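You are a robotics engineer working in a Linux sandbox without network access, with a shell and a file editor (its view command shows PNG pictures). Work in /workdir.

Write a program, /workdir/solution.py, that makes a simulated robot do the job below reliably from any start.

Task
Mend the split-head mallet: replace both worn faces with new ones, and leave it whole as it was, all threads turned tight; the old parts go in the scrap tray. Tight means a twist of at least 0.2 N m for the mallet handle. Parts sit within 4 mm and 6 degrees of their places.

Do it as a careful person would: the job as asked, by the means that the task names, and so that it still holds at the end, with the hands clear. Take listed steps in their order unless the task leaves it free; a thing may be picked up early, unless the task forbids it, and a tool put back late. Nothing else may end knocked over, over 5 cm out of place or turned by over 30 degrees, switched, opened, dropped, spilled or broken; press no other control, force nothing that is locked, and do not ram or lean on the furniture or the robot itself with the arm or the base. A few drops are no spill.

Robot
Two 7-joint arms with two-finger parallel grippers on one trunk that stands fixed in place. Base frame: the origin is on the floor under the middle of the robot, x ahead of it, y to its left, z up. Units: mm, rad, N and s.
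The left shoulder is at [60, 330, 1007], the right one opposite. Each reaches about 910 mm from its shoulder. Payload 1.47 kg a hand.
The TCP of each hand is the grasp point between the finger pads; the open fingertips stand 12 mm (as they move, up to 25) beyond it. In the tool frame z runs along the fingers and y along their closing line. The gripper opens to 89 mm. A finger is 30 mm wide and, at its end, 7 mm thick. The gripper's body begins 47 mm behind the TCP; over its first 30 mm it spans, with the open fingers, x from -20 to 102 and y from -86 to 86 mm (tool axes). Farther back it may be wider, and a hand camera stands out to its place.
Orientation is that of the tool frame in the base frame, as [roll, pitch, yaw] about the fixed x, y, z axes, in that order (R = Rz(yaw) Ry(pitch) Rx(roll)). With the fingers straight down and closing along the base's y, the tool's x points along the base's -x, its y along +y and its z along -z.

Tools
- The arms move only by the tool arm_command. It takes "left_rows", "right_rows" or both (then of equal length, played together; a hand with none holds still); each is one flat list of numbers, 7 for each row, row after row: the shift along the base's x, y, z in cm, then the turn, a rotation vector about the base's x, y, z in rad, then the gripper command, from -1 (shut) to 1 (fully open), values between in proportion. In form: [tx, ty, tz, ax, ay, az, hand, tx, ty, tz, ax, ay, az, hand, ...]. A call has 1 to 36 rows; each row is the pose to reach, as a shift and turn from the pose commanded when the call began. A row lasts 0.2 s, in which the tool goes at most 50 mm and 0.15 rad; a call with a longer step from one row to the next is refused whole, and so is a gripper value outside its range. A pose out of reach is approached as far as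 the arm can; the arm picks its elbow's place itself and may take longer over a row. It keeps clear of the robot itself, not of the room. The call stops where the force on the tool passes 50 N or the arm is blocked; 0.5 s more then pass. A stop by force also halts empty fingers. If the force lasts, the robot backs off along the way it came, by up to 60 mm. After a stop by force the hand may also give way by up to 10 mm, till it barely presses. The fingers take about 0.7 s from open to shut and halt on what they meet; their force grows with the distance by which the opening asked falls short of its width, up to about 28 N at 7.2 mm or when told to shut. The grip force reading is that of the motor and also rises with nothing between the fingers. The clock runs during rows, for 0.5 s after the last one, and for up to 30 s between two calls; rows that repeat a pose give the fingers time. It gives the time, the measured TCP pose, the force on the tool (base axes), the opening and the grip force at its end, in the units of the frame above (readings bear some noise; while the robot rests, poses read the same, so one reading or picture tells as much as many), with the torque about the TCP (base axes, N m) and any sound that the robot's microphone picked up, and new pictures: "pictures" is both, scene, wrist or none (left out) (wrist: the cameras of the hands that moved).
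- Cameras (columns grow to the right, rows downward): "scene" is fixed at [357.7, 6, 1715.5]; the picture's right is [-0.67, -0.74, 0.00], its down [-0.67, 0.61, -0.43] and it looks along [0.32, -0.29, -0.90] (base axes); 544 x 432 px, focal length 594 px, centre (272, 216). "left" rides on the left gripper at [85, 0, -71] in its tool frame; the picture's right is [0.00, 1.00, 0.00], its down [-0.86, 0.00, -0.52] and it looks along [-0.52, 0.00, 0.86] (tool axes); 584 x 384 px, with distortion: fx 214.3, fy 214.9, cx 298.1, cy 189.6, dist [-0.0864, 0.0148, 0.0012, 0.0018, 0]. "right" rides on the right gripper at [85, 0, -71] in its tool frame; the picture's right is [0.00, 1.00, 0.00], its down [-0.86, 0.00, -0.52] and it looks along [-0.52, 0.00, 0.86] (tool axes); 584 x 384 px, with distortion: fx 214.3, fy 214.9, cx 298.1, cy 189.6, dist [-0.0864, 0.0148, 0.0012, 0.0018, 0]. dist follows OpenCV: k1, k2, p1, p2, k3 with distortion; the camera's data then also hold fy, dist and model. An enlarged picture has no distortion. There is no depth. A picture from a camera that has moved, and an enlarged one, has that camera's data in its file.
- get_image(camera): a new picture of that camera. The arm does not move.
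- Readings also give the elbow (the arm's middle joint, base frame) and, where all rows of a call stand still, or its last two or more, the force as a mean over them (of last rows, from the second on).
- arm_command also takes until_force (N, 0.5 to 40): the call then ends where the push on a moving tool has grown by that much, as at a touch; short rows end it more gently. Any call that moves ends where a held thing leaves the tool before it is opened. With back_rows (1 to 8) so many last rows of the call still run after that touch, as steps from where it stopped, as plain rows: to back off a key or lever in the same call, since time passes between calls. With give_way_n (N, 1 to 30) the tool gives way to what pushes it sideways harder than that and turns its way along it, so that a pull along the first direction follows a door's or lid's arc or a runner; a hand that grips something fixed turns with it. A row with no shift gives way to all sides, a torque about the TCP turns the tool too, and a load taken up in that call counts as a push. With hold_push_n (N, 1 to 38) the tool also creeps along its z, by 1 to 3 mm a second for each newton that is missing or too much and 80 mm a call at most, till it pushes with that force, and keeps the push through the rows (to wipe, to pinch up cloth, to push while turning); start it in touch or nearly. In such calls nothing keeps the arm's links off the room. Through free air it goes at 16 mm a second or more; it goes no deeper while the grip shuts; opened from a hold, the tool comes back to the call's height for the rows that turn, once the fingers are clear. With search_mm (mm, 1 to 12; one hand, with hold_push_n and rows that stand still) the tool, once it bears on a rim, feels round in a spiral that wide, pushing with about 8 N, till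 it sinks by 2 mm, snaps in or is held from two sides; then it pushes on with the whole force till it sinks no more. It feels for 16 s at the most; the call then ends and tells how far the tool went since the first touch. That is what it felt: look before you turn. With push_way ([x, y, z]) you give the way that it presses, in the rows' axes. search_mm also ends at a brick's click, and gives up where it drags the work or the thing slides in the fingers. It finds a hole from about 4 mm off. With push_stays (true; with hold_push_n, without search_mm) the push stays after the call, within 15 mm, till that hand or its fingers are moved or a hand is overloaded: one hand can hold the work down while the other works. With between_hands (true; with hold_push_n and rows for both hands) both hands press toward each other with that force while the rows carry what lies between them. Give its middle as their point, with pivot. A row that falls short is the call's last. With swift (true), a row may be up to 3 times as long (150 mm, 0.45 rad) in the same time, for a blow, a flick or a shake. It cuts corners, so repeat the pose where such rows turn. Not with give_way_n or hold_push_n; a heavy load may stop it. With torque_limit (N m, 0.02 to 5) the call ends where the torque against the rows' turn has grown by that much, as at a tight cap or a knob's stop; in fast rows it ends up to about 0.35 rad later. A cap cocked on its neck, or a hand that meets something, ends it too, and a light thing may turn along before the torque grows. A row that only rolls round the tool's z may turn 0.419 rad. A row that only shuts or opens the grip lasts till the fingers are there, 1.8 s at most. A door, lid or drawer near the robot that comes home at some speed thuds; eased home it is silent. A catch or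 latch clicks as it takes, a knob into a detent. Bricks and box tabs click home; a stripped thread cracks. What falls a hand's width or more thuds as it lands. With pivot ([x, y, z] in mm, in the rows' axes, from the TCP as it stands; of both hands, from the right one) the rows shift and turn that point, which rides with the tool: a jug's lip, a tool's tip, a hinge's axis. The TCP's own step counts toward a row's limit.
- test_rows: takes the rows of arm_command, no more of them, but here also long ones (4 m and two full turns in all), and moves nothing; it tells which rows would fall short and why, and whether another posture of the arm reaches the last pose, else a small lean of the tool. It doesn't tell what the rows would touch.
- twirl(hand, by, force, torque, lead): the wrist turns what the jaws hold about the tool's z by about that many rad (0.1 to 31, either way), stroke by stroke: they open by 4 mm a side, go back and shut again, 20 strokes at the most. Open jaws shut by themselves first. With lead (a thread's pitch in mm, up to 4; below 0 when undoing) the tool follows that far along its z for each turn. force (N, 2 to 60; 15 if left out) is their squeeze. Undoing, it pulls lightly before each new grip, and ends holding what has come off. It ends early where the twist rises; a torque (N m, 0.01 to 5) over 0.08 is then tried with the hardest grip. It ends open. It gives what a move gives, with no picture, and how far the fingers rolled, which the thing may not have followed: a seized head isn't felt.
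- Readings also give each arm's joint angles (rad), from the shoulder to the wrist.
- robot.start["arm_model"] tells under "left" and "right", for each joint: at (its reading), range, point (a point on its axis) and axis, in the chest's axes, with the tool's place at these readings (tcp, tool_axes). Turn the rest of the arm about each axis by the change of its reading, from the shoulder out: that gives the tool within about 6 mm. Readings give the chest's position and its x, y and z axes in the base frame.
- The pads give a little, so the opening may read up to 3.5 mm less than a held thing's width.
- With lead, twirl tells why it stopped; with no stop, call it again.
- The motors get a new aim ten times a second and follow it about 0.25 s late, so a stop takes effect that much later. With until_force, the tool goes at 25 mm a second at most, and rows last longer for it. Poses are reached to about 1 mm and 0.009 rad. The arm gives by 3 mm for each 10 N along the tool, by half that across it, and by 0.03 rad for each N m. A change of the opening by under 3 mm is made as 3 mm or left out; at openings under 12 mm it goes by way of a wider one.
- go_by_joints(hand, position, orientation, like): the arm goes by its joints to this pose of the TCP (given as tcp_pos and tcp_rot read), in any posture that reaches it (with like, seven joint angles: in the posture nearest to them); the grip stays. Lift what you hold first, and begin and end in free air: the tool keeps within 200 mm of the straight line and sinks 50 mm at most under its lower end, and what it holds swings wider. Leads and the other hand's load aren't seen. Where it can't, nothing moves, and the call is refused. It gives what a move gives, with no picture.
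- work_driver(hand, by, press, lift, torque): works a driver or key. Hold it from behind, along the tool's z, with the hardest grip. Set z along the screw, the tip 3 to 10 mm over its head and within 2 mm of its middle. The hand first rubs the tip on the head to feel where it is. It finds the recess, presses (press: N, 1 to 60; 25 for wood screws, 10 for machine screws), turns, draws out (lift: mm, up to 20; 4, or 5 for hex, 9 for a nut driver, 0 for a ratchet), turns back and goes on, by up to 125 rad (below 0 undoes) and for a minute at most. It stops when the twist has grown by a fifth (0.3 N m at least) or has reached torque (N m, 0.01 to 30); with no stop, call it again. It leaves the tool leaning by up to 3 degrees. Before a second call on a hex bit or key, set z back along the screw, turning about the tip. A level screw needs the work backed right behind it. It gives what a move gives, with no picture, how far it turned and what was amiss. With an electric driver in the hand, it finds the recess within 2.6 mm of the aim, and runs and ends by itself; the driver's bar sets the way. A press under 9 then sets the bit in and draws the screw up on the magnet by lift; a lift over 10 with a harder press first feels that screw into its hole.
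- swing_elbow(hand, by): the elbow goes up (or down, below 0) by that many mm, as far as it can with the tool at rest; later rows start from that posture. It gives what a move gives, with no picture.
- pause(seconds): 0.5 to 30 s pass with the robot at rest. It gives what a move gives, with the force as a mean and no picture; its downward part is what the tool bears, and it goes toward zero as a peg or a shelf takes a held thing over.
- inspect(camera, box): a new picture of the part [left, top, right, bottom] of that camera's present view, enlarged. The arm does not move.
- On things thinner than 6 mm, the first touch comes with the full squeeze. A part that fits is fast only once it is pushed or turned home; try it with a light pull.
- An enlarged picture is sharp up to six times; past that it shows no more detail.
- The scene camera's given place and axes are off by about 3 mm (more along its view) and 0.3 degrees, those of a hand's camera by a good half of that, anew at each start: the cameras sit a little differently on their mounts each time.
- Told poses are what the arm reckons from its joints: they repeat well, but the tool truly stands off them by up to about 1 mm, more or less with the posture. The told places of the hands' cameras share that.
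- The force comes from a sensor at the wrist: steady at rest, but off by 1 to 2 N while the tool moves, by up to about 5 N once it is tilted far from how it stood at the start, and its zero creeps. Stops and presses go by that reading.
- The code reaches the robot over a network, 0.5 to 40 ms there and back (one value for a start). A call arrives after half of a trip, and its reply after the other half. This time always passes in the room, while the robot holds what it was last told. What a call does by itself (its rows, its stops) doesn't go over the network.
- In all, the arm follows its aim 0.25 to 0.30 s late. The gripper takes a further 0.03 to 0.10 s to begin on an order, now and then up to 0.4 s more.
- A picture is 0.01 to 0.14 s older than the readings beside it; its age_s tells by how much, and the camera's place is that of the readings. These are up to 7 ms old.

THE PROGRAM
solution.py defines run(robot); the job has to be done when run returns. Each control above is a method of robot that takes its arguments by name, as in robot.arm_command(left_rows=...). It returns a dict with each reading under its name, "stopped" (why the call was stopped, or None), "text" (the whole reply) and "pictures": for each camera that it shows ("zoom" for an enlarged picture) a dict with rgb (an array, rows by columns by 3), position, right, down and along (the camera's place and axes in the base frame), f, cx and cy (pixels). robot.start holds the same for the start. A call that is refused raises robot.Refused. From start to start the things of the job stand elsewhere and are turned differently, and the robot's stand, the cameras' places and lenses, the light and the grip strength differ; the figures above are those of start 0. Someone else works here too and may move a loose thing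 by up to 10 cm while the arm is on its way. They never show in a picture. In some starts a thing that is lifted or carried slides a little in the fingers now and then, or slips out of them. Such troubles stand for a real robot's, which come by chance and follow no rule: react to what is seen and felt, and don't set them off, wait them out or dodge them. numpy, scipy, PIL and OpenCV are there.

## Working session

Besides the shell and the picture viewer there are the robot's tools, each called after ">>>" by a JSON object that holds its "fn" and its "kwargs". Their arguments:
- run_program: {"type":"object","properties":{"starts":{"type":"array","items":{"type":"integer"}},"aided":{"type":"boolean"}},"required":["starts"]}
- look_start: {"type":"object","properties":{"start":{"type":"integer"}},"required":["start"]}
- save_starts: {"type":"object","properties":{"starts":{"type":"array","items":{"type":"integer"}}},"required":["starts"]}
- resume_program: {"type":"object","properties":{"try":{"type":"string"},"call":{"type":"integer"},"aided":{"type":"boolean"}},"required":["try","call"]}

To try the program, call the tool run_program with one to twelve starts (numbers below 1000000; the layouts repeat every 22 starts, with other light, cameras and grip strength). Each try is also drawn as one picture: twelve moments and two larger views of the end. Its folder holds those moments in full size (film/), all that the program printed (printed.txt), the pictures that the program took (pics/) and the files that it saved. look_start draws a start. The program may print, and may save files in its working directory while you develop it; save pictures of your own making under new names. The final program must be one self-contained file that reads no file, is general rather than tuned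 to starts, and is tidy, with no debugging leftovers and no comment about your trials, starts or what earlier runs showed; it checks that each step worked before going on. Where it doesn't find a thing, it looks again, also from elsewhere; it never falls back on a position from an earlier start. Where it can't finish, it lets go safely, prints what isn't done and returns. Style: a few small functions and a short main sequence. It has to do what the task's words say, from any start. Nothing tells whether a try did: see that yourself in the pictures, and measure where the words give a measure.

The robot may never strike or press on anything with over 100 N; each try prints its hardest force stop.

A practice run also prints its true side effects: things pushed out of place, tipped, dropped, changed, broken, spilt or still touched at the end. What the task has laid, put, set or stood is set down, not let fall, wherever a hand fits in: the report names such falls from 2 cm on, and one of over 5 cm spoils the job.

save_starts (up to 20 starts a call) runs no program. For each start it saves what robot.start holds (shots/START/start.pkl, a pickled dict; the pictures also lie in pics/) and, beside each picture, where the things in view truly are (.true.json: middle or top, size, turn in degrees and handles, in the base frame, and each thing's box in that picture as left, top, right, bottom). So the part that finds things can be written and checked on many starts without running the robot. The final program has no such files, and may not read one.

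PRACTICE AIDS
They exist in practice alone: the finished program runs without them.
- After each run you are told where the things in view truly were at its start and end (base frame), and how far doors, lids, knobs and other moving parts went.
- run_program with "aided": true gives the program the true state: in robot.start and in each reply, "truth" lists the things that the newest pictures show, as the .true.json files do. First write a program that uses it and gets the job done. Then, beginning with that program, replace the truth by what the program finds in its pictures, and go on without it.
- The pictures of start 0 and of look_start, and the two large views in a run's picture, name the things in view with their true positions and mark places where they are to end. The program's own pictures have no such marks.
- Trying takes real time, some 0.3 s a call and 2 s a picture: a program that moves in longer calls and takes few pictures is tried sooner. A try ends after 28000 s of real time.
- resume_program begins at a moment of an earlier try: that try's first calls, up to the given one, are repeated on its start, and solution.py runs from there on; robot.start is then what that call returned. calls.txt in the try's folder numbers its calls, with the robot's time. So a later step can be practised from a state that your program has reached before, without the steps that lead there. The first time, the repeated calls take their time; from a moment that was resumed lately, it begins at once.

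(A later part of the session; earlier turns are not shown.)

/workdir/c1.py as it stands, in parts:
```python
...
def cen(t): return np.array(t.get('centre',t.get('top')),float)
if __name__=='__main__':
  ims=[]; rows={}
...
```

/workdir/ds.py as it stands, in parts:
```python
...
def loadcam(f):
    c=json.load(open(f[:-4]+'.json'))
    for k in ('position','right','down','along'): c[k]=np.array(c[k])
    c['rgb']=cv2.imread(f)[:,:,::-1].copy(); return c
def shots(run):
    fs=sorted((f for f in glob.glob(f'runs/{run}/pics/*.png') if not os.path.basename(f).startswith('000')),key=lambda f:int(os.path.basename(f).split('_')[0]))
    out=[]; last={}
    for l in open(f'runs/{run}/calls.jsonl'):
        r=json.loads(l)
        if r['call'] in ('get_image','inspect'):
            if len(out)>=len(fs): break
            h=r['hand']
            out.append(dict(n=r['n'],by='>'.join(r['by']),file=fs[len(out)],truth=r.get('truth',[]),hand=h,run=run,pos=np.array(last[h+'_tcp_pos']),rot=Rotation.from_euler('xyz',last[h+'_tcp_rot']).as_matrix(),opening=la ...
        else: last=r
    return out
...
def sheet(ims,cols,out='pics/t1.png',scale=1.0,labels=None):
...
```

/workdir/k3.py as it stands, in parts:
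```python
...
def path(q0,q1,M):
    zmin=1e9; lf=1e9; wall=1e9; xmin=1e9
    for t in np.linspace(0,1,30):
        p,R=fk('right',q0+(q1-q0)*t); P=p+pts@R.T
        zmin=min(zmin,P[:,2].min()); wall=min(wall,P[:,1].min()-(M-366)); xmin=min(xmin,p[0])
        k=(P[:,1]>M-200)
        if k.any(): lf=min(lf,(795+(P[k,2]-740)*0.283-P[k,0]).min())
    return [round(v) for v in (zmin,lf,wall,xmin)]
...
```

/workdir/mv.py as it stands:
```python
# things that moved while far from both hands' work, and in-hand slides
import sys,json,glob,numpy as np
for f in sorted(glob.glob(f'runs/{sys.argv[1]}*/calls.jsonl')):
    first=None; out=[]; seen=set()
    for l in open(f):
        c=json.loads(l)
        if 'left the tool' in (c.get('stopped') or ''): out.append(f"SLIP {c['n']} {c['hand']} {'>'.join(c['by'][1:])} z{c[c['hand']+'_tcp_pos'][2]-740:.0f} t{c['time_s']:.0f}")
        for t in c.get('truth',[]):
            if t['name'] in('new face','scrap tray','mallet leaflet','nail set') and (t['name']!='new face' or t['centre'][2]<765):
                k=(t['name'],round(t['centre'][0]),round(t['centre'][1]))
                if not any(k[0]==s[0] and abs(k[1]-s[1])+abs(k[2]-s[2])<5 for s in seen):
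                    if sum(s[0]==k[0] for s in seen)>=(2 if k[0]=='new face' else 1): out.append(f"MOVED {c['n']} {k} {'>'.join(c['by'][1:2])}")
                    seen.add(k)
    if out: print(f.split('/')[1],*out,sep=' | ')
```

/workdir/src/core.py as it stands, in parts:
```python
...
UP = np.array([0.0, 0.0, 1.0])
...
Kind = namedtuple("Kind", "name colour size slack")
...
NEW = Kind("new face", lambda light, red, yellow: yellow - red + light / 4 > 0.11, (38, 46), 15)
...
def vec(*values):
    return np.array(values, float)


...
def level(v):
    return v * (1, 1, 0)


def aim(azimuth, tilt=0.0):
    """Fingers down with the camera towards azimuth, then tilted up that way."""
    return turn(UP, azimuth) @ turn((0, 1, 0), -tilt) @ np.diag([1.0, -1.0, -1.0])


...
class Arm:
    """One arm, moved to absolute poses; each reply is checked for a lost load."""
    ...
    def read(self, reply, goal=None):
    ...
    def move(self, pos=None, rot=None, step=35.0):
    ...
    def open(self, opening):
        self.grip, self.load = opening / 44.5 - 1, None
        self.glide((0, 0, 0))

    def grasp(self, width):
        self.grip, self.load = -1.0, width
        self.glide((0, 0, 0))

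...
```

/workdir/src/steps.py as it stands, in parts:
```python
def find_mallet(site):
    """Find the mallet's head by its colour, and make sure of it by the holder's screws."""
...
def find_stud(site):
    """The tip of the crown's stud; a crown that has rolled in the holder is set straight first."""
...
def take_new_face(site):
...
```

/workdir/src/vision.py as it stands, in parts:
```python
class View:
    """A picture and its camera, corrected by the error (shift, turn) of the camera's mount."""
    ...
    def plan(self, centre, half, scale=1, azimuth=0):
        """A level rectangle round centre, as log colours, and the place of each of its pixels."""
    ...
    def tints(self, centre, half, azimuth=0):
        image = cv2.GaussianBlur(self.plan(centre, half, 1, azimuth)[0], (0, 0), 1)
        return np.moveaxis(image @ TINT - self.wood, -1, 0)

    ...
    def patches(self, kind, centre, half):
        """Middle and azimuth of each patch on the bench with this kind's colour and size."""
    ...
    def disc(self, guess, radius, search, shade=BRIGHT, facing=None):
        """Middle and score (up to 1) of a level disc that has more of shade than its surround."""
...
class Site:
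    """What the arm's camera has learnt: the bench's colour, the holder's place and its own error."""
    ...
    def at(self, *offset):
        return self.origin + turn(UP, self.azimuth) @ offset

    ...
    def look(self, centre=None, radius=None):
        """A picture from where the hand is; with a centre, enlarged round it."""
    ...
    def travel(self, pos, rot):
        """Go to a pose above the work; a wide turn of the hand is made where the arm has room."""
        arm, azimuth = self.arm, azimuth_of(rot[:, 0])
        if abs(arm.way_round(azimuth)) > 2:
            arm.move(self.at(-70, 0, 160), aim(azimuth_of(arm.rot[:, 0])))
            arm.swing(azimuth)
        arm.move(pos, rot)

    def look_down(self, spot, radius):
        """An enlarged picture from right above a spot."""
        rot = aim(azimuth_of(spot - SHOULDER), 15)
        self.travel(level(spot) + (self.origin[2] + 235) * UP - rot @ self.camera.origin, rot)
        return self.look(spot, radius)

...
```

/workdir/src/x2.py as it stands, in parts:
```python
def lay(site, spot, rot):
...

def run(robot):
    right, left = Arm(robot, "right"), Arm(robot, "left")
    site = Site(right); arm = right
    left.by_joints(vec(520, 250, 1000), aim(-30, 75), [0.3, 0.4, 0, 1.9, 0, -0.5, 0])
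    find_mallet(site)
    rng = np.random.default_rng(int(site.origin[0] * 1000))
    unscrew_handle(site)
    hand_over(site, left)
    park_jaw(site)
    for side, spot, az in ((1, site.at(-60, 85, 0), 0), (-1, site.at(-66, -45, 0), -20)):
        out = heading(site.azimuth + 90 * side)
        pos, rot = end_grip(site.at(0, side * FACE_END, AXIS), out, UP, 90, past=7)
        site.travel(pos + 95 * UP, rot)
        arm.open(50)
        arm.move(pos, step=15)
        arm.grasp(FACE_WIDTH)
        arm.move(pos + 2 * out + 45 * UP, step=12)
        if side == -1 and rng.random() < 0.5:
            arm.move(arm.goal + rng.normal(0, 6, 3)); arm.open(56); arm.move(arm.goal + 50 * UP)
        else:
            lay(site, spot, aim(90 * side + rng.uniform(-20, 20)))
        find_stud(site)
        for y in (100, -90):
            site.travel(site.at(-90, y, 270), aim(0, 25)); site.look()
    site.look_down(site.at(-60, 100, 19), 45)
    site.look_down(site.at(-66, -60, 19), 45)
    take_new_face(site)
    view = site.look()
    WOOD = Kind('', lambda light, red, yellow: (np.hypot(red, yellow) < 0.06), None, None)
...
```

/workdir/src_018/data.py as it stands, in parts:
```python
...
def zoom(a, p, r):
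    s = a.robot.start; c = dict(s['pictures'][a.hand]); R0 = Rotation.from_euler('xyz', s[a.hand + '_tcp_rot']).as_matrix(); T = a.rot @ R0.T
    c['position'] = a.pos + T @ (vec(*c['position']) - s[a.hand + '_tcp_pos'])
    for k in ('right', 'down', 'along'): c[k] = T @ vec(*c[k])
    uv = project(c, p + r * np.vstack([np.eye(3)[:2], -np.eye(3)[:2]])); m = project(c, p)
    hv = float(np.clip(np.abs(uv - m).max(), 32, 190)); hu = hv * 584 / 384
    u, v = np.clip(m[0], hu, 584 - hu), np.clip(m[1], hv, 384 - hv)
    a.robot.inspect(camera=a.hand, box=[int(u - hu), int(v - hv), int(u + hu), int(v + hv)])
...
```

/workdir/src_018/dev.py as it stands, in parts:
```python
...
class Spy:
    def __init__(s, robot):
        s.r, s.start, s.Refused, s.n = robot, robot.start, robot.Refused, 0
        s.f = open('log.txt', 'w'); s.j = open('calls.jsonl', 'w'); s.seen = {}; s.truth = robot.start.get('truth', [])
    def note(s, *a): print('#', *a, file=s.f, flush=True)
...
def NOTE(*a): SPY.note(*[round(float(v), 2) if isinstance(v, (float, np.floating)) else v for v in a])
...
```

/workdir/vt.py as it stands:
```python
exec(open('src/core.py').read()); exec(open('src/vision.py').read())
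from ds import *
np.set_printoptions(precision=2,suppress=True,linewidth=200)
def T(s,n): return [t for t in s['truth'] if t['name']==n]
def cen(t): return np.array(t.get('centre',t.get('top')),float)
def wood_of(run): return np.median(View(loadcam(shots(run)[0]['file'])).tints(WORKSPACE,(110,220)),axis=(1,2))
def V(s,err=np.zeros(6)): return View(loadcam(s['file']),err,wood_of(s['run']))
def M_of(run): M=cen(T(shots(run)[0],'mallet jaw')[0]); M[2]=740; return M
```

>>> {"fn": "run_program", "kwargs": {"starts": [63,66,71,77,80,84], "aided": true}}

```text
start 63: the program ran to its end; ended at 379 s after 176 calls; force stops 0; side effects: sm handle is still touched; picture: runs/022_start63/film.png
truly, at the start (base frame, mm): new face middle [717.0, -343.0, 757.0], turned -141.0 degrees; new face middle [622.0, -268.0, 757.0], turned 177.0 degrees; mallet jaw middle [705.0, -180.0, 793.0], turned -90.0 degrees; mallet handle middle [705.0, -180.0, 917.0], turned -90.0 degrees; worn face middle [705.0, -145.0, 776.0], turned -177.0 degrees; worn face middle [705.0, -215.0, 776.0], turned -165.0 degrees; scrap top [648.0, -8.0, 744.0], turned -125.0 degrees
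truly, at the end (base frame, mm): new face middle [719.0, -350.0, 757.0], turned -142.0 degrees; new face middle [585.0, -309.0, 757.0], turned 72.0 degrees; mallet jaw middle [582.0, -180.0, 760.0], turned -88.0 degrees; mallet handle middle [591.0, 259.0, 936.0], turned -15.0 degrees; worn face middle [640.0, -120.0, 759.0], turned 3.0 degrees; worn face middle [701.0, -312.0, 757.0], turned -12.0 degrees; scrap top [648.0, -8.0, 744.0], turned -125.0 degrees; nail set middle [684.0, 166.0, 756.0], turned -90.0 degrees; mallet crown middle [705.0, -180.0, 787.0], turned -90.0 degrees; green curved claw hammer middle [690.0, 264.0, 751.0], turned -90.0 degrees; yellow tack hammer middle [678.0, 398.0, 748.0], turned -90.0 degrees; mallet leaflet middle [825.0, -140.0, 890.0], turned -91.0 degrees; hammer peg middle [622.0, 511.0, 782.0], turned -90.0 degrees; hammer peg middle [664.0, 511.0, 782.0], turned -90.0 degrees; hammer peg middle [706.0, 511.0, 782.0], turned -90.0 degrees; scrap tray middle [648.0, -8.0, 753.0], turned -125.0 degrees

start 66: the program ran to its end; ended at 371 s after 176 calls; force stops 0; side effects: sm handle is still touched; picture: runs/022_start66/film.png
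truly, at the start (base frame, mm): new face middle [646.0, -349.0, 757.0], turned 94.0 degrees; new face middle [729.0, -348.0, 757.0], turned -165.0 degrees; mallet jaw middle [705.0, -230.0, 793.0], turned -90.0 degrees; mallet handle middle [705.0, -230.0, 917.0], turned -90.0 degrees; worn face middle [705.0, -195.0, 776.0], turned -177.0 degrees; worn face middle [705.0, -265.0, 776.0], turned -165.0 degrees; scrap top [671.0, -41.0, 744.0], turned -63.0 degrees
truly, at the end (base frame, mm): new face middle [585.0, -360.0, 757.0], turned 54.0 degrees; new face middle [730.0, -349.0, 757.0], turned -164.0 degrees; mallet jaw middle [583.0, -230.0, 760.0], turned -89.0 degrees; mallet handle middle [590.0, 206.0, 935.0], turned -9.0 degrees; worn face middle [639.0, -164.0, 759.0], turned -15.0 degrees; worn face middle [704.0, -313.0, 762.0], turned 104.0 degrees; scrap top [671.0, -41.0, 744.0], turned -63.0 degrees; mallet crown middle [706.0, -230.0, 787.0], turned -90.0 degrees; nail set middle [684.0, 116.0, 756.0], turned -90.0 degrees; green curved claw hammer middle [690.0, 214.0, 751.0], turned -90.0 degrees; mallet leaflet middle [839.0, -193.0, 890.0], turned -89.0 degrees; yellow tack hammer middle [678.0, 348.0, 748.0], turned -90.0 degrees; hammer peg middle [622.0, 461.0, 782.0], turned -90.0 degrees; hammer peg middle [664.0, 461.0, 782.0], turned -90.0 degrees; scrap tray middle [671.0, -41.0, 753.0], turned -63.0 degrees; hammer peg middle [706.0, 461.0, 782.0], turned -90.0 degrees

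start 71: the program ran to its end; ended at 361 s after 173 calls; force stops 0; side effects: sm handle is still touched; picture: runs/022_start71/film.png
truly, at the start (base frame, mm): new face middle [700.0, -354.0, 757.0], turned 141.0 degrees; new face middle [663.0, -238.0, 757.0], turned 57.0 degrees; mallet jaw middle [705.0, -130.0, 793.0], turned -90.0 degrees; mallet handle middle [705.0, -130.0, 917.0], turned -90.0 degrees; worn face middle [705.0, -95.0, 776.0], turned -177.0 degrees; worn face middle [705.0, -165.0, 776.0], turned -165.0 degrees; scrap top [646.0, 59.0, 744.0], turned -50.0 degrees
truly, at the end (base frame, mm): new face middle [700.0, -354.0, 757.0], turned 141.0 degrees; new face middle [585.0, -261.0, 757.0], turned 91.0 degrees; mallet jaw middle [581.0, -130.0, 760.0], turned -89.0 degrees; mallet handle middle [587.0, 306.0, 935.0], turned -16.0 degrees; worn face middle [636.0, -70.0, 759.0], turned 1.0 degrees; worn face middle [716.0, -215.0, 757.0], turned 88.0 degrees; scrap top [646.0, 59.0, 744.0], turned -50.0 degrees; nail set middle [684.0, 216.0, 756.0], turned -90.0 degrees; green curved claw hammer middle [690.0, 314.0, 751.0], turned -90.0 degrees; yellow tack hammer middle [678.0, 448.0, 748.0], turned -90.0 degrees; mallet crown middle [704.0, -130.0, 787.0], turned -90.0 degrees; hammer peg middle [622.0, 561.0, 782.0], turned -90.0 degrees; hammer peg middle [664.0, 561.0, 782.0], turned -90.0 degrees; scrap tray middle [646.0, 59.0, 753.0], turned -50.0 degrees; hammer peg middle [706.0, 561.0, 782.0], turned -90.0 degrees; mallet leaflet middle [842.0, -201.0, 890.0], turned -89.0 degrees

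start 77: the program ran to its end; ended at 251 s after 82 calls; force stops 0; side effects: sm worn2 is still touched; sm handle is still touched; picture: runs/022_start77/film.png
truly, at the start (base frame, mm): new face middle [622.0, -314.0, 757.0], turned -37.0 degrees; new face middle [705.0, -342.0, 757.0], turned 0.0 degrees; mallet jaw middle [705.0, -180.0, 793.0], turned -90.0 degrees; mallet handle middle [705.0, -180.0, 917.0], turned -90.0 degrees; worn face middle [705.0, -145.0, 776.0], turned -177.0 degrees; worn face middle [705.0, -215.0, 776.0], turned -165.0 degrees; scrap top [697.0, -6.0, 744.0], turned -109.0 degrees
truly, at the end (base frame, mm): new face middle [622.0, -314.0, 757.0], turned -37.0 degrees; new face middle [705.0, -342.0, 757.0], turned 0.0 degrees; mallet jaw middle [583.0, -180.0, 760.0], turned -88.0 degrees; mallet handle middle [588.0, 259.0, 937.0], turned -15.0 degrees; worn face middle [641.0, -116.0, 759.0], turned 5.0 degrees; worn face middle [639.0, -206.0, 782.0], turned 160.0 degrees; scrap top [697.0, -6.0, 744.0], turned -109.0 degrees; mallet crown middle [705.0, -180.0, 787.0], turned -89.0 degrees; mallet leaflet middle [833.0, -186.0, 890.0], turned -90.0 degrees; nail set middle [684.0, 166.0, 756.0], turned -90.0 degrees; green curved claw hammer middle [690.0, 264.0, 751.0], turned -90.0 degrees; scrap tray middle [697.0, -6.0, 753.0], turned -109.0 degrees; yellow tack hammer middle [678.0, 398.0, 748.0], turned -90.0 degrees; hammer peg middle [622.0, 511.0, 782.0], turned -90.0 degrees; hammer peg middle [664.0, 511.0, 782.0], turned -90.0 degrees; hammer peg middle [706.0, 511.0, 782.0], turned -90.0 degrees
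  ~~~^^^^^^^^^^^^^^^^^^^^^^^^^^^^^^^^^^^^^^^^^^^^^^^^^^^
  File "solution.py", line 677, in lay
    arm.move(level(spot) + (site.origin[2] + 50) * UP)
    ~~~~~~~~^^^^^^^^^^^^^^^^^^^^^^^^^^^^^^^^^^^^^^^^^^
  File "solution.py", line 118, in move
    raise Failed(f"the {self.hand} arm did not get to {pos.round()} {self.stopped}")
<run_path>.Failed: the right arm did not get to [ 638. -224.  788.]

start 80: the program ran to its end; ended at 200 s after 50 calls; force stops 0; side effects: sm handle is still touched; picture: runs/022_start80/film.png
truly, at the start (base frame, mm): new face middle [723.0, -236.0, 757.0], turned 57.0 degrees; new face middle [735.0, -407.0, 757.0], turned 164.0 degrees; mallet jaw middle [705.0, -130.0, 793.0], turned -90.0 degrees; mallet handle middle [705.0, -130.0, 917.0], turned -90.0 degrees; worn face middle [705.0, -95.0, 776.0], turned -177.0 degrees; worn face middle [705.0, -165.0, 776.0], turned -165.0 degrees; scrap top [626.0, 18.0, 744.0], turned -97.0 degrees; scrap tray middle [626.0, 18.0, 753.0], turned -97.0 degrees
truly, at the end (base frame, mm): new face middle [723.0, -236.0, 757.0], turned 57.0 degrees; new face middle [735.0, -407.0, 757.0], turned 164.0 degrees; mallet jaw middle [591.0, -128.0, 760.0], turned -91.0 degrees; mallet handle middle [588.0, 309.0, 937.0], turned -15.0 degrees; worn face middle [704.0, -95.0, 776.0], turned -179.0 degrees; worn face middle [705.0, -166.0, 776.0], turned 1.0 degrees; scrap top [626.0, 18.0, 744.0], turned -97.0 degrees; mallet crown middle [705.0, -130.0, 787.0], turned -89.0 degrees; scrap tray middle [626.0, 18.0, 753.0], turned -97.0 degrees; nail set middle [684.0, 216.0, 756.0], turned -90.0 degrees; green curved claw hammer middle [690.0, 314.0, 751.0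], turned -90.0 degrees; yellow tack hammer middle [678.0, 448.0, 748.0], turned -90.0 degrees; mallet leaflet middle [847.0, -131.0, 890.0], turned -90.0 degrees; hammer peg middle [622.0, 561.0, 782.0], turned -90.0 degrees; hammer peg middle [664.0, 561.0, 782.0], turned -90.0 degrees; hammer peg middle [706.0, 561.0, 782.0], turned -90.0 degrees
^
  File "solution.py", line 107, in glide
    self.read(reply, (self.goal + shift, Rotation.from_rotvec(spin).as_matrix() @ self.goal_rot))
    ~~~~~~~~~^^^^^^^^^^^^^^^^^^^^^^^^^^^^^^^^^^^^^^^^^^^^^^^^^^^^^^^^^^^^^^^^^^^^^^^^^^^^^^^^^^^^
  File "solution.py", line 92, in read
    raise Failed(f"the {self.hand} hand does not hold its part")
<run_path>.Failed: the right hand does not hold its part

start 84: the program ran to its end; ended at 256 s after 83 calls; force stops 0; side effects: sm cradle is still touched; sm worn2 is still touched; sm handle is still touched; picture: runs/022_start84/film.png
truly, at the start (base frame, mm): new face middle [601.0, -361.0, 757.0], turned -149.0 degrees; new face middle [657.0, -227.0, 757.0], turned 148.0 degrees; mallet jaw middle [705.0, -130.0, 793.0], turned -90.0 degrees; mallet handle middle [705.0, -130.0, 917.0], turned -90.0 degrees; worn face middle [705.0, -95.0, 776.0], turned -177.0 degrees; worn face middle [705.0, -165.0, 776.0], turned -165.0 degrees; scrap top [632.0, 62.0, 744.0], turned -106.0 degrees
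truly, at the end (base frame, mm): new face middle [601.0, -361.0, 757.0], turned -149.0 degrees; new face middle [657.0, -227.0, 757.0], turned 148.0 degrees; mallet jaw middle [581.0, -130.0, 760.0], turned -88.0 degrees; mallet handle middle [588.0, 308.0, 937.0], turned -75.0 degrees; worn face middle [640.0, -65.0, 759.0], turned -3.0 degrees; worn face middle [635.0, -156.0, 780.0], turned 63.0 degrees; scrap top [632.0, 62.0, 744.0], turned -106.0 degrees; mallet crown middle [705.0, -130.0, 787.0], turned -90.0 degrees; mallet leaflet middle [822.0, -100.0, 890.0], turned -90.0 degrees; nail set middle [684.0, 216.0, 756.0], turned -90.0 degrees; green curved claw hammer middle [690.0, 314.0, 751.0], turned -90.0 degrees; scrap tray middle [632.0, 62.0, 753.0], turned -106.0 degrees; yellow tack hammer middle [678.0, 448.0, 748.0], turned -90.0 degrees; hammer peg middle [622.0, 561.0, 782.0], turned -90.0 degrees; hammer peg middle [664.0, 561.0, 782.0], turned -90.0 degrees; hammer peg middle [706.0, 561.0, 782.0], turned -90.0 degrees
  ~~~^^^^^^^^^^^^^^^^^^^^^^^^^^^^^^^^^^^^^^^^^^^^^^^^^^^
  File "solution.py", line 677, in lay
    arm.move(level(spot) + (site.origin[2] + 50) * UP)
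    ~~~~~~~~^^^^^^^^^^^^^^^^^^^^^^^^^^^^^^^^^^^^^^^^^^
  File "solution.py", line 118, in move
    raise Failed(f"the {self.hand} arm did not get to {pos.round()} {self.stopped}")
<run_path>.Failed: the right arm did not get to [ 639. -175.  789.]
```

```bash
cd /workdir && python mv.py 022 | cut -c1-200; python - <<'E'
from ds import *
ims=[];lab=[]
for r in ('022_start63','022_start66','022_start71'):
    S=[s for s in shots(r) if s['by'].endswith('run>look_down>look') or s['by']=='look_down>look']
    print(r,[s['n'] for s in S])
    for s in S[:7]:
        ims.append(loadcam(s['file'])['rgb'][:,100:484]); lab.append(f"{s['n']}")
    while len(ims)%7: ims.append(ims[-1]*0); lab.append('')
sheet(ims,7,scale=0.52,labels=lab)
E
```

```text
022_start63 | MOVED 81 ('new face', 719, -350) open | MOVED 119 ('new face', 577, -311) lay | MOVED 121 ('new face', 552, -320) lay | MOVED 135 ('new face', 584, -309) lay | MOVED 145 ('new face', 642
022_start66 | MOVED 119 ('new face', 578, -364) lay | MOVED 121 ('new face', 554, -375) lay | MOVED 135 ('new face', 585, -360) lay
022_start71 | MOVED 81 ('new face', 659, -242) open | MOVED 119 ('new face', 578, -261) lay | MOVED 121 ('new face', 558, -262) lay | MOVED 135 ('new face', 585, -260) lay
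022_start80 | SLIP 50 right park_jaw>move>glide z103 t200
022_start63 [94, 97, 128, 143, 158, 173, 176]
022_start66 [94, 97, 128, 143, 158, 173, 176]
022_start71 [94, 97, 128, 143, 158, 173]
```

View /workdir/pics/t1.png

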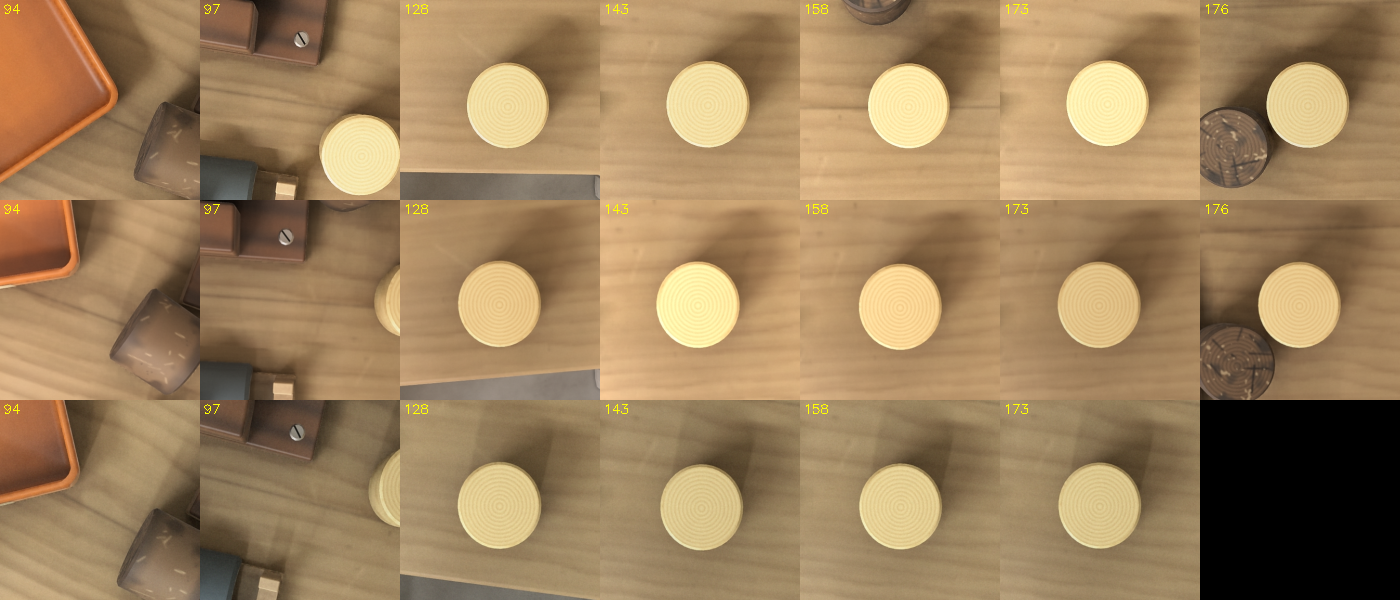

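```bash
cd /workdir && cat > t.py <<'E'
from vt import *
ims=[];lab=[]
for r in ('022_start63','022_start66','022_start71'):
    M=M_of(r)
    for s in [s for s in shots(r) if s['by'] in('run>look','look') and 75<s['n']<95][:2]:
        v=V(s); c=M+(-30,0,25)
        l,rd,y=v.tints(c,(170,260))
        wooden=np.hypot(rd,y)<0.06; l=l-np.median(l[wooden])
        rgb=np.exp(v.plan(c,(170,260))[0]); 
        ims+= [np.clip(rgb,0,255).astype(np.uint8)[::-1].transpose(1,0,2)[::-1], np.clip(np.dstack([128+l*120,128+rd*600,128+y*600]),0,255).astype(np.uint8)[::-1].transpose(1,0,2)[::-1]]
        for t in T(s,'worn face'):
            a=v.tints(cen(t)+(0,0,10),(10,10)).reshape(3,-1); print(r,s['n'],cen(t)-M,'worn',np.median(a,1),a.std(1))
        for o,h in (((0,-52,11),(20,4)),((0,52,11),(20,4)),((-30,0,32),(4,20)),((30,0,32),(4,20))):
            a=v.tints(M+o,h).reshape(3,-1); print('   holder',np.median(a,1),end='')
        print()
sheet(ims[:8],4,scale=0.68)
E
python t.py
python - <<'E'
s=open('/workdir/src/dev.py').read()
s=s.replace("        s.f = open(","        if not (s.start.get('pictures') or {}).get('right'): s.start = dict(s.start, pictures=robot.get_image(camera='right')['pictures'])\n        s.f = open(",1)
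open('/workdir/src/dev.py','w').write(s)
s=open('/workdir/src/x2.py').read()
a=s.index('def run(')
s=s[:a]+'''def run(robot):
    arm = Arm(robot, "right"); arm.grip = 0.3
    site = Site(arm)
    find_mallet(site); find_stud(site)
    rng = np.random.default_rng(int(site.origin[0] * 1000))
    take_new_face(site)
    spot = site.at(-90, -150, 0)
    lay(site, spot, aim(0, -20))
    for k in range(5):
        site.travel(site.at(-90, -180, 270), aim(0, 25)); site.look()
        t = min((t for t in robot.truth if t['name'] == 'new face'), key=lambda t: np.linalg.norm(level(spot - t['centre'])))
        c = vec(*t['centre'])
        site.look_down(c + rng.normal(0, 3, 3), 45)
        if k == 4: break
        az = (t['yaw'] + 180) % 180 - 90 if k else 0
        NOTE(t)
        if k == 0: az0 = t['yaw']
        az = (t['yaw'] - az0 + 90) % 180 - 90
        site.travel(c + 90 * UP, aim(az)); arm.move(c + 14 * UP, step=15); arm.grasp(None); NOTE('w', arm.opening); arm.move(c + 60 * UP)
        lay(site, spot, aim((az + 40 + 90) % 180 - 90))
'''
open('/workdir/src/x3.py','w').write(s)
E
cat src/core.py src/vision.py src/steps.py src/x3.py src/dev.py > solution.py
```

```text
022_start63 88 [-65.  60.  19.] worn [ 0.02  0.01 -0.08] [0.11 0.01 0.02]
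022_start63 88 [  -4. -132.   17.] worn [-0.19 -0.01 -0.11] [0.08 0.01 0.02]
   holder [-0.45  0.09 -0.06]   holder [-0.45  0.09 -0.09]   holder [-0.22  0.11 -0.05]   holder [-0.46  0.04 -0.14]
022_start63 91 [-65.  60.  19.] worn [-0.03 -0.01 -0.11] [0.18 0.02 0.04]
022_start63 91 [  -4. -132.   17.] worn [-0.22 -0.01 -0.12] [0.08 0.01 0.01]
   holder [-0.46  0.08 -0.09]   holder [-0.45  0.07 -0.12]   holder [-0.19  0.1  -0.08]   holder [-0.44  0.04 -0.12]
022_start66 88 [-66.  66.  19.] worn [-0.04  0.   -0.09] [0.16 0.02 0.03]
022_start66 88 [ -1. -83.  22.] worn [-0.4   0.   -0.07] [0.09 0.01 0.03]
   holder [-0.62  0.09 -0.07]   holder [-0.49  0.08 -0.09]   holder [-0.26  0.11 -0.04]   holder [-0.49  0.05 -0.11]
022_start66 91 [-66.  66.  19.] worn [-0.22 -0.01 -0.09] [0.2  0.02 0.04]
022_start66 91 [ -1. -83.  22.] worn [-0.44  0.   -0.07] [0.05 0.01 0.01]
   holder [-0.63  0.06 -0.1 ]   holder [-0.55  0.06 -0.11]   holder [-0.29  0.1  -0.06]   holder [-0.49  0.04 -0.13]
022_start71 88 [-69.  60.  19.] worn [-0.03  0.   -0.07] [0.17 0.01 0.03]
022_start71 88 [ 11. -85.  17.] worn [-0.21 -0.01 -0.08] [0.06 0.02 0.02]
   holder [-0.49  0.08 -0.08]   holder [-0.45  0.09 -0.07]   holder [-0.23  0.11 -0.06]   holder [-0.4   0.07 -0.09]
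022_start71 91 [-69.  60.  19.] worn [-0.15 -0.   -0.08] [0.22 0.03 0.04]
022_start71 91 [ 11. -85.  17.] worn [-0.3  -0.01 -0.09] [0.07 0.01 0.02]
   holder [-0.61  0.07 -0.1 ]   holder [-0.53  0.07 -0.09]   holder [-0.35  0.09 -0.06]   holder [-0.46  0.08 -0.1 ]
```

View /workdir/pics/t1.png

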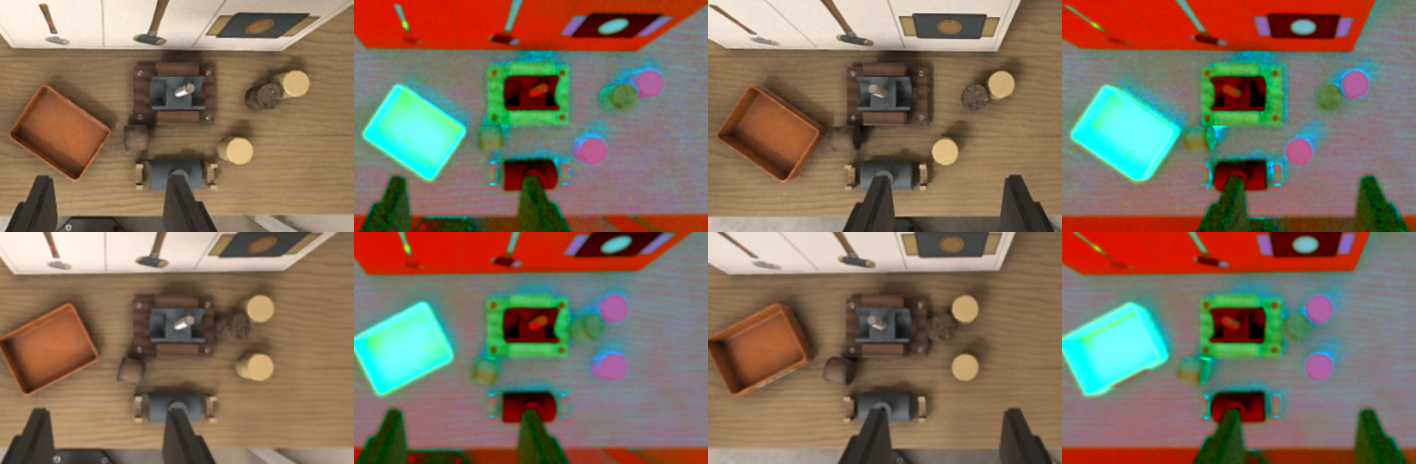

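>>> {"fn": "resume_program", "kwargs": {"try": "022_start66", "call": 175, "aided": true}}

```text
start 66: the program ran to its end; ended at 511 s after 100 calls; force stops 0; side effects: sm handle is still touched; picture: runs/023_start66/film.png
truly, at the start (base frame, mm): new face middle [646.0, -349.0, 757.0], turned 94.0 degrees; new face middle [729.0, -348.0, 757.0], turned -165.0 degrees; mallet jaw middle [705.0, -230.0, 793.0], turned -90.0 degrees; mallet handle middle [705.0, -230.0, 917.0], turned -90.0 degrees; worn face middle [705.0, -195.0, 776.0], turned -177.0 degrees; worn face middle [705.0, -265.0, 776.0], turned -165.0 degrees; scrap top [671.0, -41.0, 744.0], turned -63.0 degrees
truly, at the end (base frame, mm): new face middle [616.0, -378.0, 759.0], turned 70.0 degrees; new face middle [730.0, -349.0, 757.0], turned -164.0 degrees; mallet jaw middle [583.0, -230.0, 760.0], turned -89.0 degrees; mallet handle middle [591.0, 206.0, 933.0], turned -8.0 degrees; worn face middle [639.0, -164.0, 759.0], turned -15.0 degrees; worn face middle [704.0, -313.0, 762.0], turned 104.0 degrees; scrap top [671.0, -41.0, 744.0], turned -63.0 degrees; nail set middle [684.0, 116.0, 756.0], turned -90.0 degrees; green curved claw hammer middle [690.0, 214.0, 751.0], turned -90.0 degrees; mallet crown middle [706.0, -230.0, 787.0], turned -90.0 degrees; yellow tack hammer middle [678.0, 348.0, 748.0], turned -90.0 degrees; hammer peg middle [622.0, 461.0, 782.0], turned -90.0 degrees; hammer peg middle [664.0, 461.0, 782.0], turned -90.0 degrees; scrap tray middle [671.0, -41.0, 753.0], turned -63.0 degrees; hammer peg middle [706.0, 461.0, 782.0], turned -90.0 degrees; hammer peg middle [748.0, 461.0, 782.0], turned -90.0 degrees
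```

```bash
cd /workdir && ls runs/023_start66/pics | tr '\n' ' '; grep "^#" runs/023_start66/log.txt | cut -c1-200 | tail -9; python - <<'E'
import glob,cv2,os
from ds import *
fs=sorted(glob.glob('runs/023_start66/pics/*zoom.png'))[-5:]
sheet([loadcam(f)['rgb'][:,100:484] for f in fs],5,scale=0.7)
E
```

```text
197_right.json 197_right.png 200_right.json 200_right.png 202_zoom.json 202_zoom.png 205_zoom.json 205_zoom.png 209_right.json 209_right.png 214_zoom.json 214_zoom.png 218_zoom.json 218_zoom.png 233_right.json 233_right.png 236_zoom.json 236_zoom.png 249_right.json 249_right.png 252_zoom.json 252_zoom.png 265_right.json 265_right.png 268_zoom.json 268_zoom.png 283_right.json 283_right.png 286_zoom.json 286_zoom.png 299_right.json 299_right.png 302_zoom.json 302_zoom.png # face [ 584.91 -359.49  772.72] 0.67
# {'name': 'new face', 'centre': [589.0, -381.0, 759.0], 'size': [38.0, 38.0, 34.0], 'yaw': 90.0, 'tilt': 90, 'foot_top_z': [732.0, 786.0]}
# w 37.6
# {'name': 'new face', 'centre': [617.0, -379.0, 759.0], 'size': [38.0, 38.0, 34.0], 'yaw': 130.0, 'tilt': 90, 'foot_top_z': [732.0, 786.0]}
# w 37.3
# {'name': 'new face', 'centre': [616.0, -381.0, 759.0], 'size': [38.0, 38.0, 34.0], 'yaw': 170.0, 'tilt': 90, 'foot_top_z': [732.0, 786.0]}
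# w 37.3
# {'name': 'new face', 'centre': [615.0, -380.0, 759.0], 'size': [38.0, 38.0, 34.0], 'yaw': 30.0, 'tilt': 90, 'foot_top_z': [733.0, 785.0]}
# w 37.3
```

View /workdir/pics/t1.png

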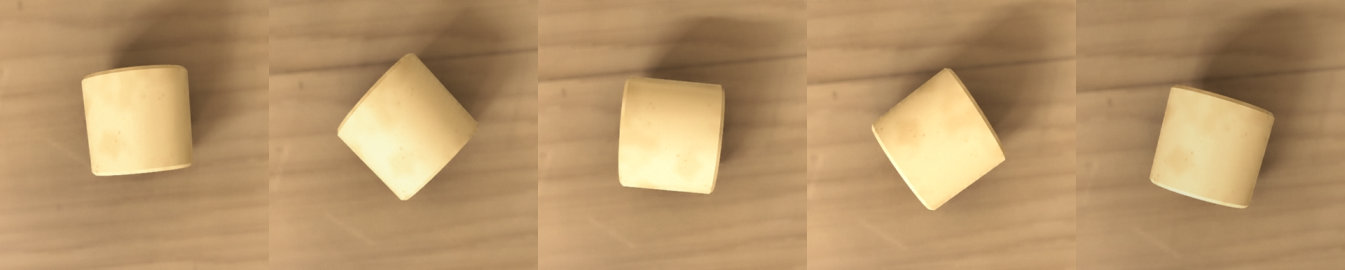

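```bash
cd /workdir && python - <<'E'
s=open('ds.py').read()
s=s.replace("    out=[]; last={}\n","    out=[]; last={}\n    if not glob.glob(f'runs/{run}/pics/000*'): fs=fs[1:]\n",1)
open('ds.py','w').write(s)
E
cat > t.py <<'E'
from vt import *
import sys
WORN = Kind("worn face", lambda light, red, yellow: (abs(red + 0.01) < 0.04) & (abs(yellow + 0.1) < 0.06) & (abs(light+0.3)<0.55), None, None)
def blobs(self, kind, centre, half):
    light, red, yellow = self.tints(centre, half)
    wooden = np.hypot(red, yellow) < 0.06
    light -= np.median(light[wooden]) if wooden.any() else 0
    mask = np.float32(kind.colour(light, red, yellow))
    r = np.hypot(*np.mgrid[-26:27, -26:27])
    core, rim = r < 17, abs(r - 23) < 3
    score = cv2.filter2D(mask, -1, core / core.sum() - 0.7*rim / rim.sum(), borderType=cv2.BORDER_CONSTANT)
    found = []
    while score.max() > 0.3:
        y, x = np.unravel_index(score.argmax(), score.shape)
        found.append((centre + (x - half[0], y - half[1], 0), score.max()))
        cv2.circle(score, (int(x), int(y)), 32, 0, -1)
    return found
def axis(self, spot):
    image = self.plan(spot, (13, 13), 1)[0].mean(2)
    gy, gx = np.gradient(cv2.GaussianBlur(image,(0,0),1))
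    g = (gx + 1j * gy)
    t=(g**2).mean()
    return np.degrees(np.angle(t)) / 2 + 90, abs(t)**.5*100
if __name__=='__main__':
  for r in ['022_start63','022_start66','022_start71','023_start66']+[os.path.basename(x) for x in glob.glob('runs/021*')]:
    wood=wood_of('022_start66' if r[:3]=='023' else r); M=M_of('022_start66' if r[:3]=='023' else r)
    res={}
    for s in shots(r):
        if s['hand']!='right' or 'zoom' in s['file'] or s['pos'][2]<1000 or s['n']<60 and r[:3]!='023' or s['opening']<40: continue
        v=View(loadcam(s['file']),np.zeros(6),wood)
        for K in (WORN,NEW):
            tr=[cen(t) for t in T(s,K.name) if t['centre'][2]<770]
            for p,sc in blobs(v,K,M+(-10,-40,26),(170,330)):
                d=min([np.linalg.norm(level(p-t)) for t in tr]+[99])
                res.setdefault((K.name[:1],d<15),[]).append((round(float(sc),2),int(d)) if d<15 else (round(float(sc),2),int(p[0]-M[0]),int(p[1]-M[1])))
    print(r,{k:(sorted(v)[:3],max(x[1] for x in v)) if k[1] else sorted(v)[-2:] for k,v in res.items()})
  r='023_start66'
  for s in shots(r):
    if s['by'].endswith('look_down>look') and s['n']>30:
        v=View(loadcam(s['file']),np.zeros(6),wood_of('022_start66')); t=min(T(s,'new face'),key=lambda t:t['centre'][0]); c=cen(t)
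        p,sc=blobs(v,NEW,c+(3,-2,7),(40,40))[0]
        print(p-c,sc,t['yaw']-90,axis(v,p),[(a[0]-c,a[1]) for a in v.patches(NEW,c,60)],v.disc(p+8*UP,18.5,6)[1])
E
python t.py
```

```text
022_start63 {('w', False): [(0.7, 0, -46), (0.75, 0, -35)], ('w', np.True_): ([(0.49, 12), (0.57, 8), (0.58, 13)], 13), ('n', np.True_): ([(0.83, 5), (0.87, 3), (0.89, 3)], 5), ('n', np.False_): [(0.36, 101, -147), (0.37, 3, -137)]}
022_start66 {('w', False): [(0.72, 4, -32), (0.76, -2, -46)], ('w', np.True_): ([(0.69, 7), (0.69, 10), (0.69, 12)], 12), ('n', np.True_): ([(0.84, 4), (0.85, 3), (0.88, 2)], 4), ('n', False): [(0.64, 111, 129), (0.68, 111, 205)]}
022_start71 {('w', False): [(0.69, 2, -34), (0.79, -3, -49)], ('w', np.True_): ([(0.57, 6), (0.59, 10), (0.62, 11)], 11), ('n', np.True_): ([(0.84, 5), (0.84, 5), (0.87, 1)], 5), ('n', np.False_): [(0.41, 121, -154), (0.41, 122, -154)]}
023_start66 {('w', np.True_): ([(0.68, 10), (0.69, 10), (0.71, 9)], 10), ('w', False): [(0.64, 33, 84), (0.65, 35, 85)], ('n', np.True_): ([(0.93, 2), (0.93, 3), (0.95, 1)], 3), ('n', False): [(0.41, 124, -150), (0.41, 124, -150)]}
021_start74 {('w', np.False_): [(0.54, -159, -1), (0.57, -82, 184)], ('w', np.True_): ([(0.5, 5), (0.56, 14), (0.57, 5)], 14), ('n', np.True_): ([(0.86, 2), (0.87, 2), (1.0, 2)], 2), ('n', False): [(0.52, 2, 45), (0.91, 1, 55)]}
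021_start75 {('w', False): [(0.56, -85, 206), (0.64, -159, 1)], ('n', np.True_): ([(0.88, 1), (1.0, 2)], 2), ('n', False): [(0.34, 126, -192), (0.37, 129, -69)]}
021_start73 {('w', np.True_): ([(0.57, 5), (0.71, 13), (0.72, 3)], 14), ('w', False): [(0.61, -160, -5), (0.78, -76, 208)], ('n', np.True_): ([(0.55, 1), (0.93, 1), (0.94, 1)], 1), ('n', False): [(0.59, -1, 43), (0.89, -1, 56)]}
021_start82 {('w', np.True_): ([(0.34, 2), (0.57, 4), (0.76, 4)], 6), ('w', False): [(0.51, -157, -13), (0.55, -159, -4)], ('n', np.True_): ([(0.87, 2), (0.88, 2), (0.91, 4)], 4), ('n', False): [(0.54, 0, 44), (0.9, -2, 53)]}
021_start72 {('w', False): [(0.67, 142, -218), (0.74, 41, 85)], ('w', np.True_): ([(0.63, 13), (0.63, 13), (0.64, 3)], 14), ('n', np.True_): ([(0.83, 3), (0.83, 4), (1.0, 4)], 4), ('n', False): [(0.56, 1, 41), (0.9, -2, 55)]}
021_start70 {('w', np.True_): ([(0.35, 0), (0.66, 3), (0.69, 9)], 11), ('w', False): [(0.65, 142, -210), (0.68, -156, -5)], ('n', np.True_): ([(0.96, 1), (0.96, 1), (0.97, 1)], 1), ('n', False): [(0.6, -2, 45), (0.9, 1, 54)]}
021_start64 {}
021_start62 {('w', np.False_): [(0.69, -84, 179), (0.69, -73, 228)], ('n', np.True_): ([(0.99, 2), (0.99, 2), (1.0, 2)], 2), ('n', False): [(0.65, 119, 54), (0.88, -1, 56)]}
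021_start80 {('w', False): [(0.6, -160, 0), (0.71, -161, 1)], ('w', np.True_): ([(0.52, 8), (0.53, 8), (0.68, 13)], 14), ('n', np.True_): ([(0.94, 5), (0.95, 5), (0.96, 4)], 5), ('n', False): [(0.54, -3, 45), (0.89, -1, 56)]}
021_start76 {}
021_start81 {('w', np.True_): ([(0.49, 5), (0.62, 13), (0.63, 13)], 13), ('w', False): [(0.43, -157, -51), (0.44, -141, -60)], ('n', np.True_): ([(0.91, 1), (0.94, 1), (0.99, 1)], 1), ('n', False): [(0.52, 2, 44), (0.9, 0, 55)]}
021_start63 {('w', np.True_): ([(0.49, 1), (0.57, 5), (0.57, 13)], 13), ('w', False): [(0.63, -159, -3), (0.64, -158, -14)], ('n', np.True_): ([(0.99, 1), (1.0, 0), (1.0, 1)], 1), ('n', np.False_): [(0.57, 3, 43), (0.9, 3, 55)]}
[1. 0. 7.] 0.9244132 0.0 (np.float32(2.5736694), np.float32(1.3613329)) [(array([1.5, 1. , 0. ]), 90.0)] 0.42241144
[0. 1. 7.] 0.90880287 40.0 (np.float32(42.098057), np.float32(1.5961319)) [(array([-0.25,  0.7 ,  0.  ]), 129.80556869506836)] 0.4289536
[0. 1. 7.] 0.9203052 80.0 (np.float32(79.582664), np.float32(1.4303342)) [(array([0.27, 1.56, 0.  ]), 170.13418579101562)] 0.43594337
[0. 1. 7.] 0.91455406 -60.0 (np.float32(124.25084), np.float32(0.67667675)) [(array([0.18, 1.18, 0.  ]), 29.744882583618164)] 0.43121338
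[0. 1. 7.] 0.9178404 -20.0 (np.float32(160.65079), np.float32(0.9390644)) [(array([0.4 , 0.68, 0.  ]), 69.14553833007812)] 0.44627815
```

```bash
cd /workdir && cat > t2.py <<'E'
from t import *
ims=[]
def show(r,wr,pick):
    M=M_of(wr)
    S=[s for s in shots(r) if s['hand']=='right' and 'zoom' not in s['file'] and s['pos'][2]>1000 and s['opening']>40 and (s['n']>60 or r[:3]=='023')]
    s=S[pick]; v=View(loadcam(s['file']),np.zeros(6),wood_of(wr)); c=M+(-10,0,26); h=(170,260)
    l,rd,y=v.tints(c,h); wooden=np.hypot(rd,y)<0.06; l=l-np.median(l[wooden])
    rgb=np.clip(np.exp(v.plan(c,h)[0]),0,255).astype(np.uint8)
    m=WORN.colour(l,rd,y); o=rgb.copy(); o[m]=(0,255,0)
    f=lambda a:a[::-1].transpose(1,0,2)[::-1]
    ims.extend([f(rgb),f(o)])
show('022_start63','022_start63',1);show('022_start71','022_start71',2);show('023_start66','022_start66',3);show('021_start72','021_start72',0);show('021_start74','021_start74',0);show('021_start70','021_start70',1)
sheet(ims,4,scale=0.68)
E
python t2.py
```

```text
(no output)
```

View /workdir/pics/t1.png

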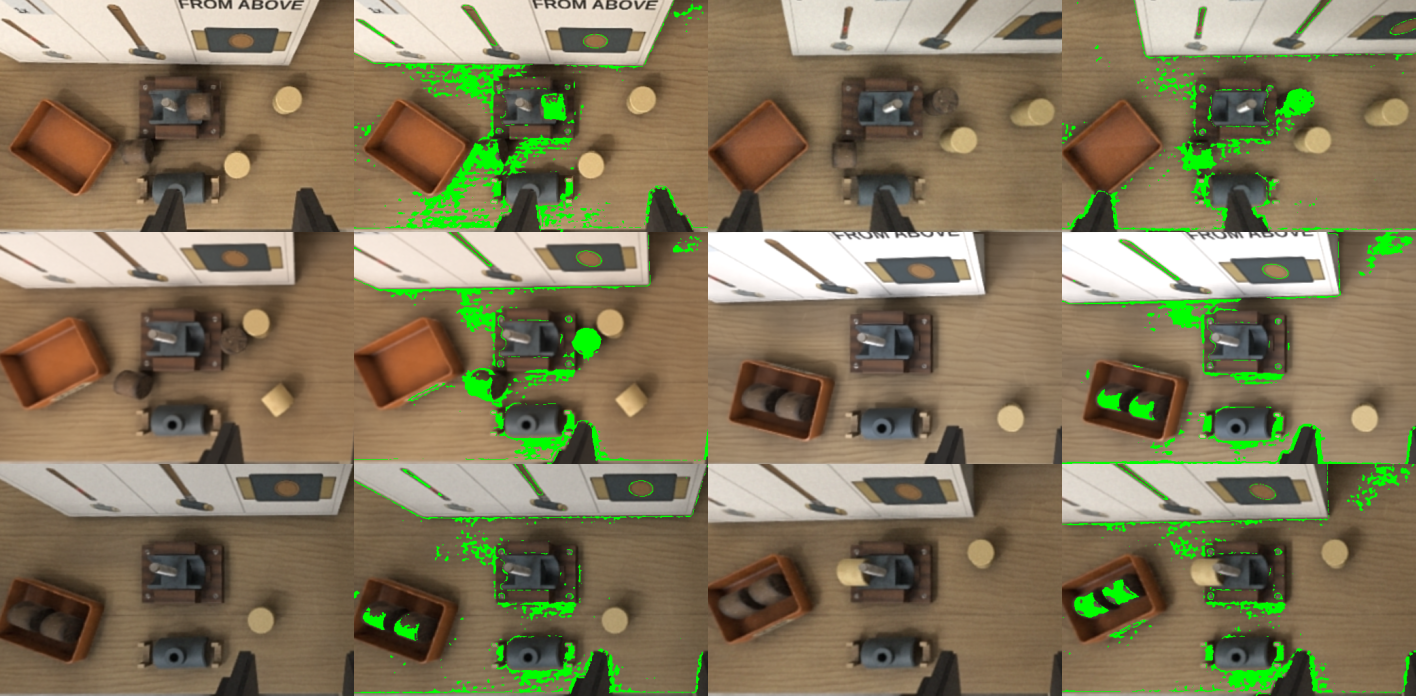

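```bash
cd /workdir && sed -i 's/^WORN = .*/WORN = Kind("worn face", lambda light, red, yellow: (abs(red + 0.015) < 0.05) \& (abs(yellow + 0.11) < 0.09) \& (light + yellow < -0.2), None, None)/' t.py && python t.py | grep start | sed "s/, ('n'.*//; s/np.True_/T/g; s/np.False_/F/g" | cut -c1-200; python t2.py
```

```text
022_start63 {('w', F): [(0.72, -64, 82), (0.81, -63, 82)]
022_start66 {('w', F): [(0.65, 144, -221), (0.66, 143, -218)], ('w', T): ([(0.35, 12), (0.43, 8), (0.43, 9)], 14)
022_start71 {('w', False): [(0.51, 16, -43), (0.57, 16, -34)], ('w', T): ([(0.3, 6), (0.34, 7), (0.36, 7)], 14)
023_start66 {('w', T): ([(0.42, 10), (0.47, 8), (0.51, 7)], 14), ('w', False): [(0.63, 142, -216), (0.66, 144, -218)]
021_start74 {('w', T): ([(0.59, 5), (0.6, 13), (0.62, 13)], 13), ('w', False): [(0.42, -14, 275), (0.42, 19, 63)]
021_start75 {('w', T): ([(0.46, 3), (0.57, 6)], 6), ('w', False): [(0.36, 76, -7), (0.38, 139, -243)]
021_start73 {('w', T): ([(0.49, 13), (0.51, 14), (0.52, 13)], 14), ('w', False): [(0.34, -48, -52), (0.36, -35, -49)]
021_start82 {('w', T): ([(0.56, 2), (0.76, 4), (0.85, 3)], 5), ('w', False): [(0.43, 18, 61), (0.44, 68, 274)]
021_start72 {('w', T): ([(0.32, 1), (0.52, 12), (0.53, 12)], 12), ('w', False): [(0.52, 20, 62), (0.53, 150, -209)]
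021_start70 {('w', T): ([(0.36, 6), (0.46, 2), (0.46, 10)], 10), ('w', False): [(0.38, -33, -51), (0.38, -23, 239)]
021_start64 {}
021_start62 {('w', T): ([(0.78, 14), (0.79, 14)], 14), ('w', F): [(0.68, -84, 179), (0.71, -84, 178)]
021_start80 {('w', T): ([(0.48, 13), (0.63, 6), (0.67, 6)], 14), ('w', F): [(0.45, 132, -247), (0.48, -51, -338)]
021_start76 {}
021_start81 {('w', T): ([(0.55, 3), (0.69, 13), (0.7, 12)], 13), ('w', False): [(0.43, -122, -56), (0.48, -118, -56)]
021_start63 {('w', T): ([(0.49, 9), (0.5, 5), (0.59, 10)], 10), ('w', False): [(0.5, 140, -228), (0.51, 147, -231)]
```

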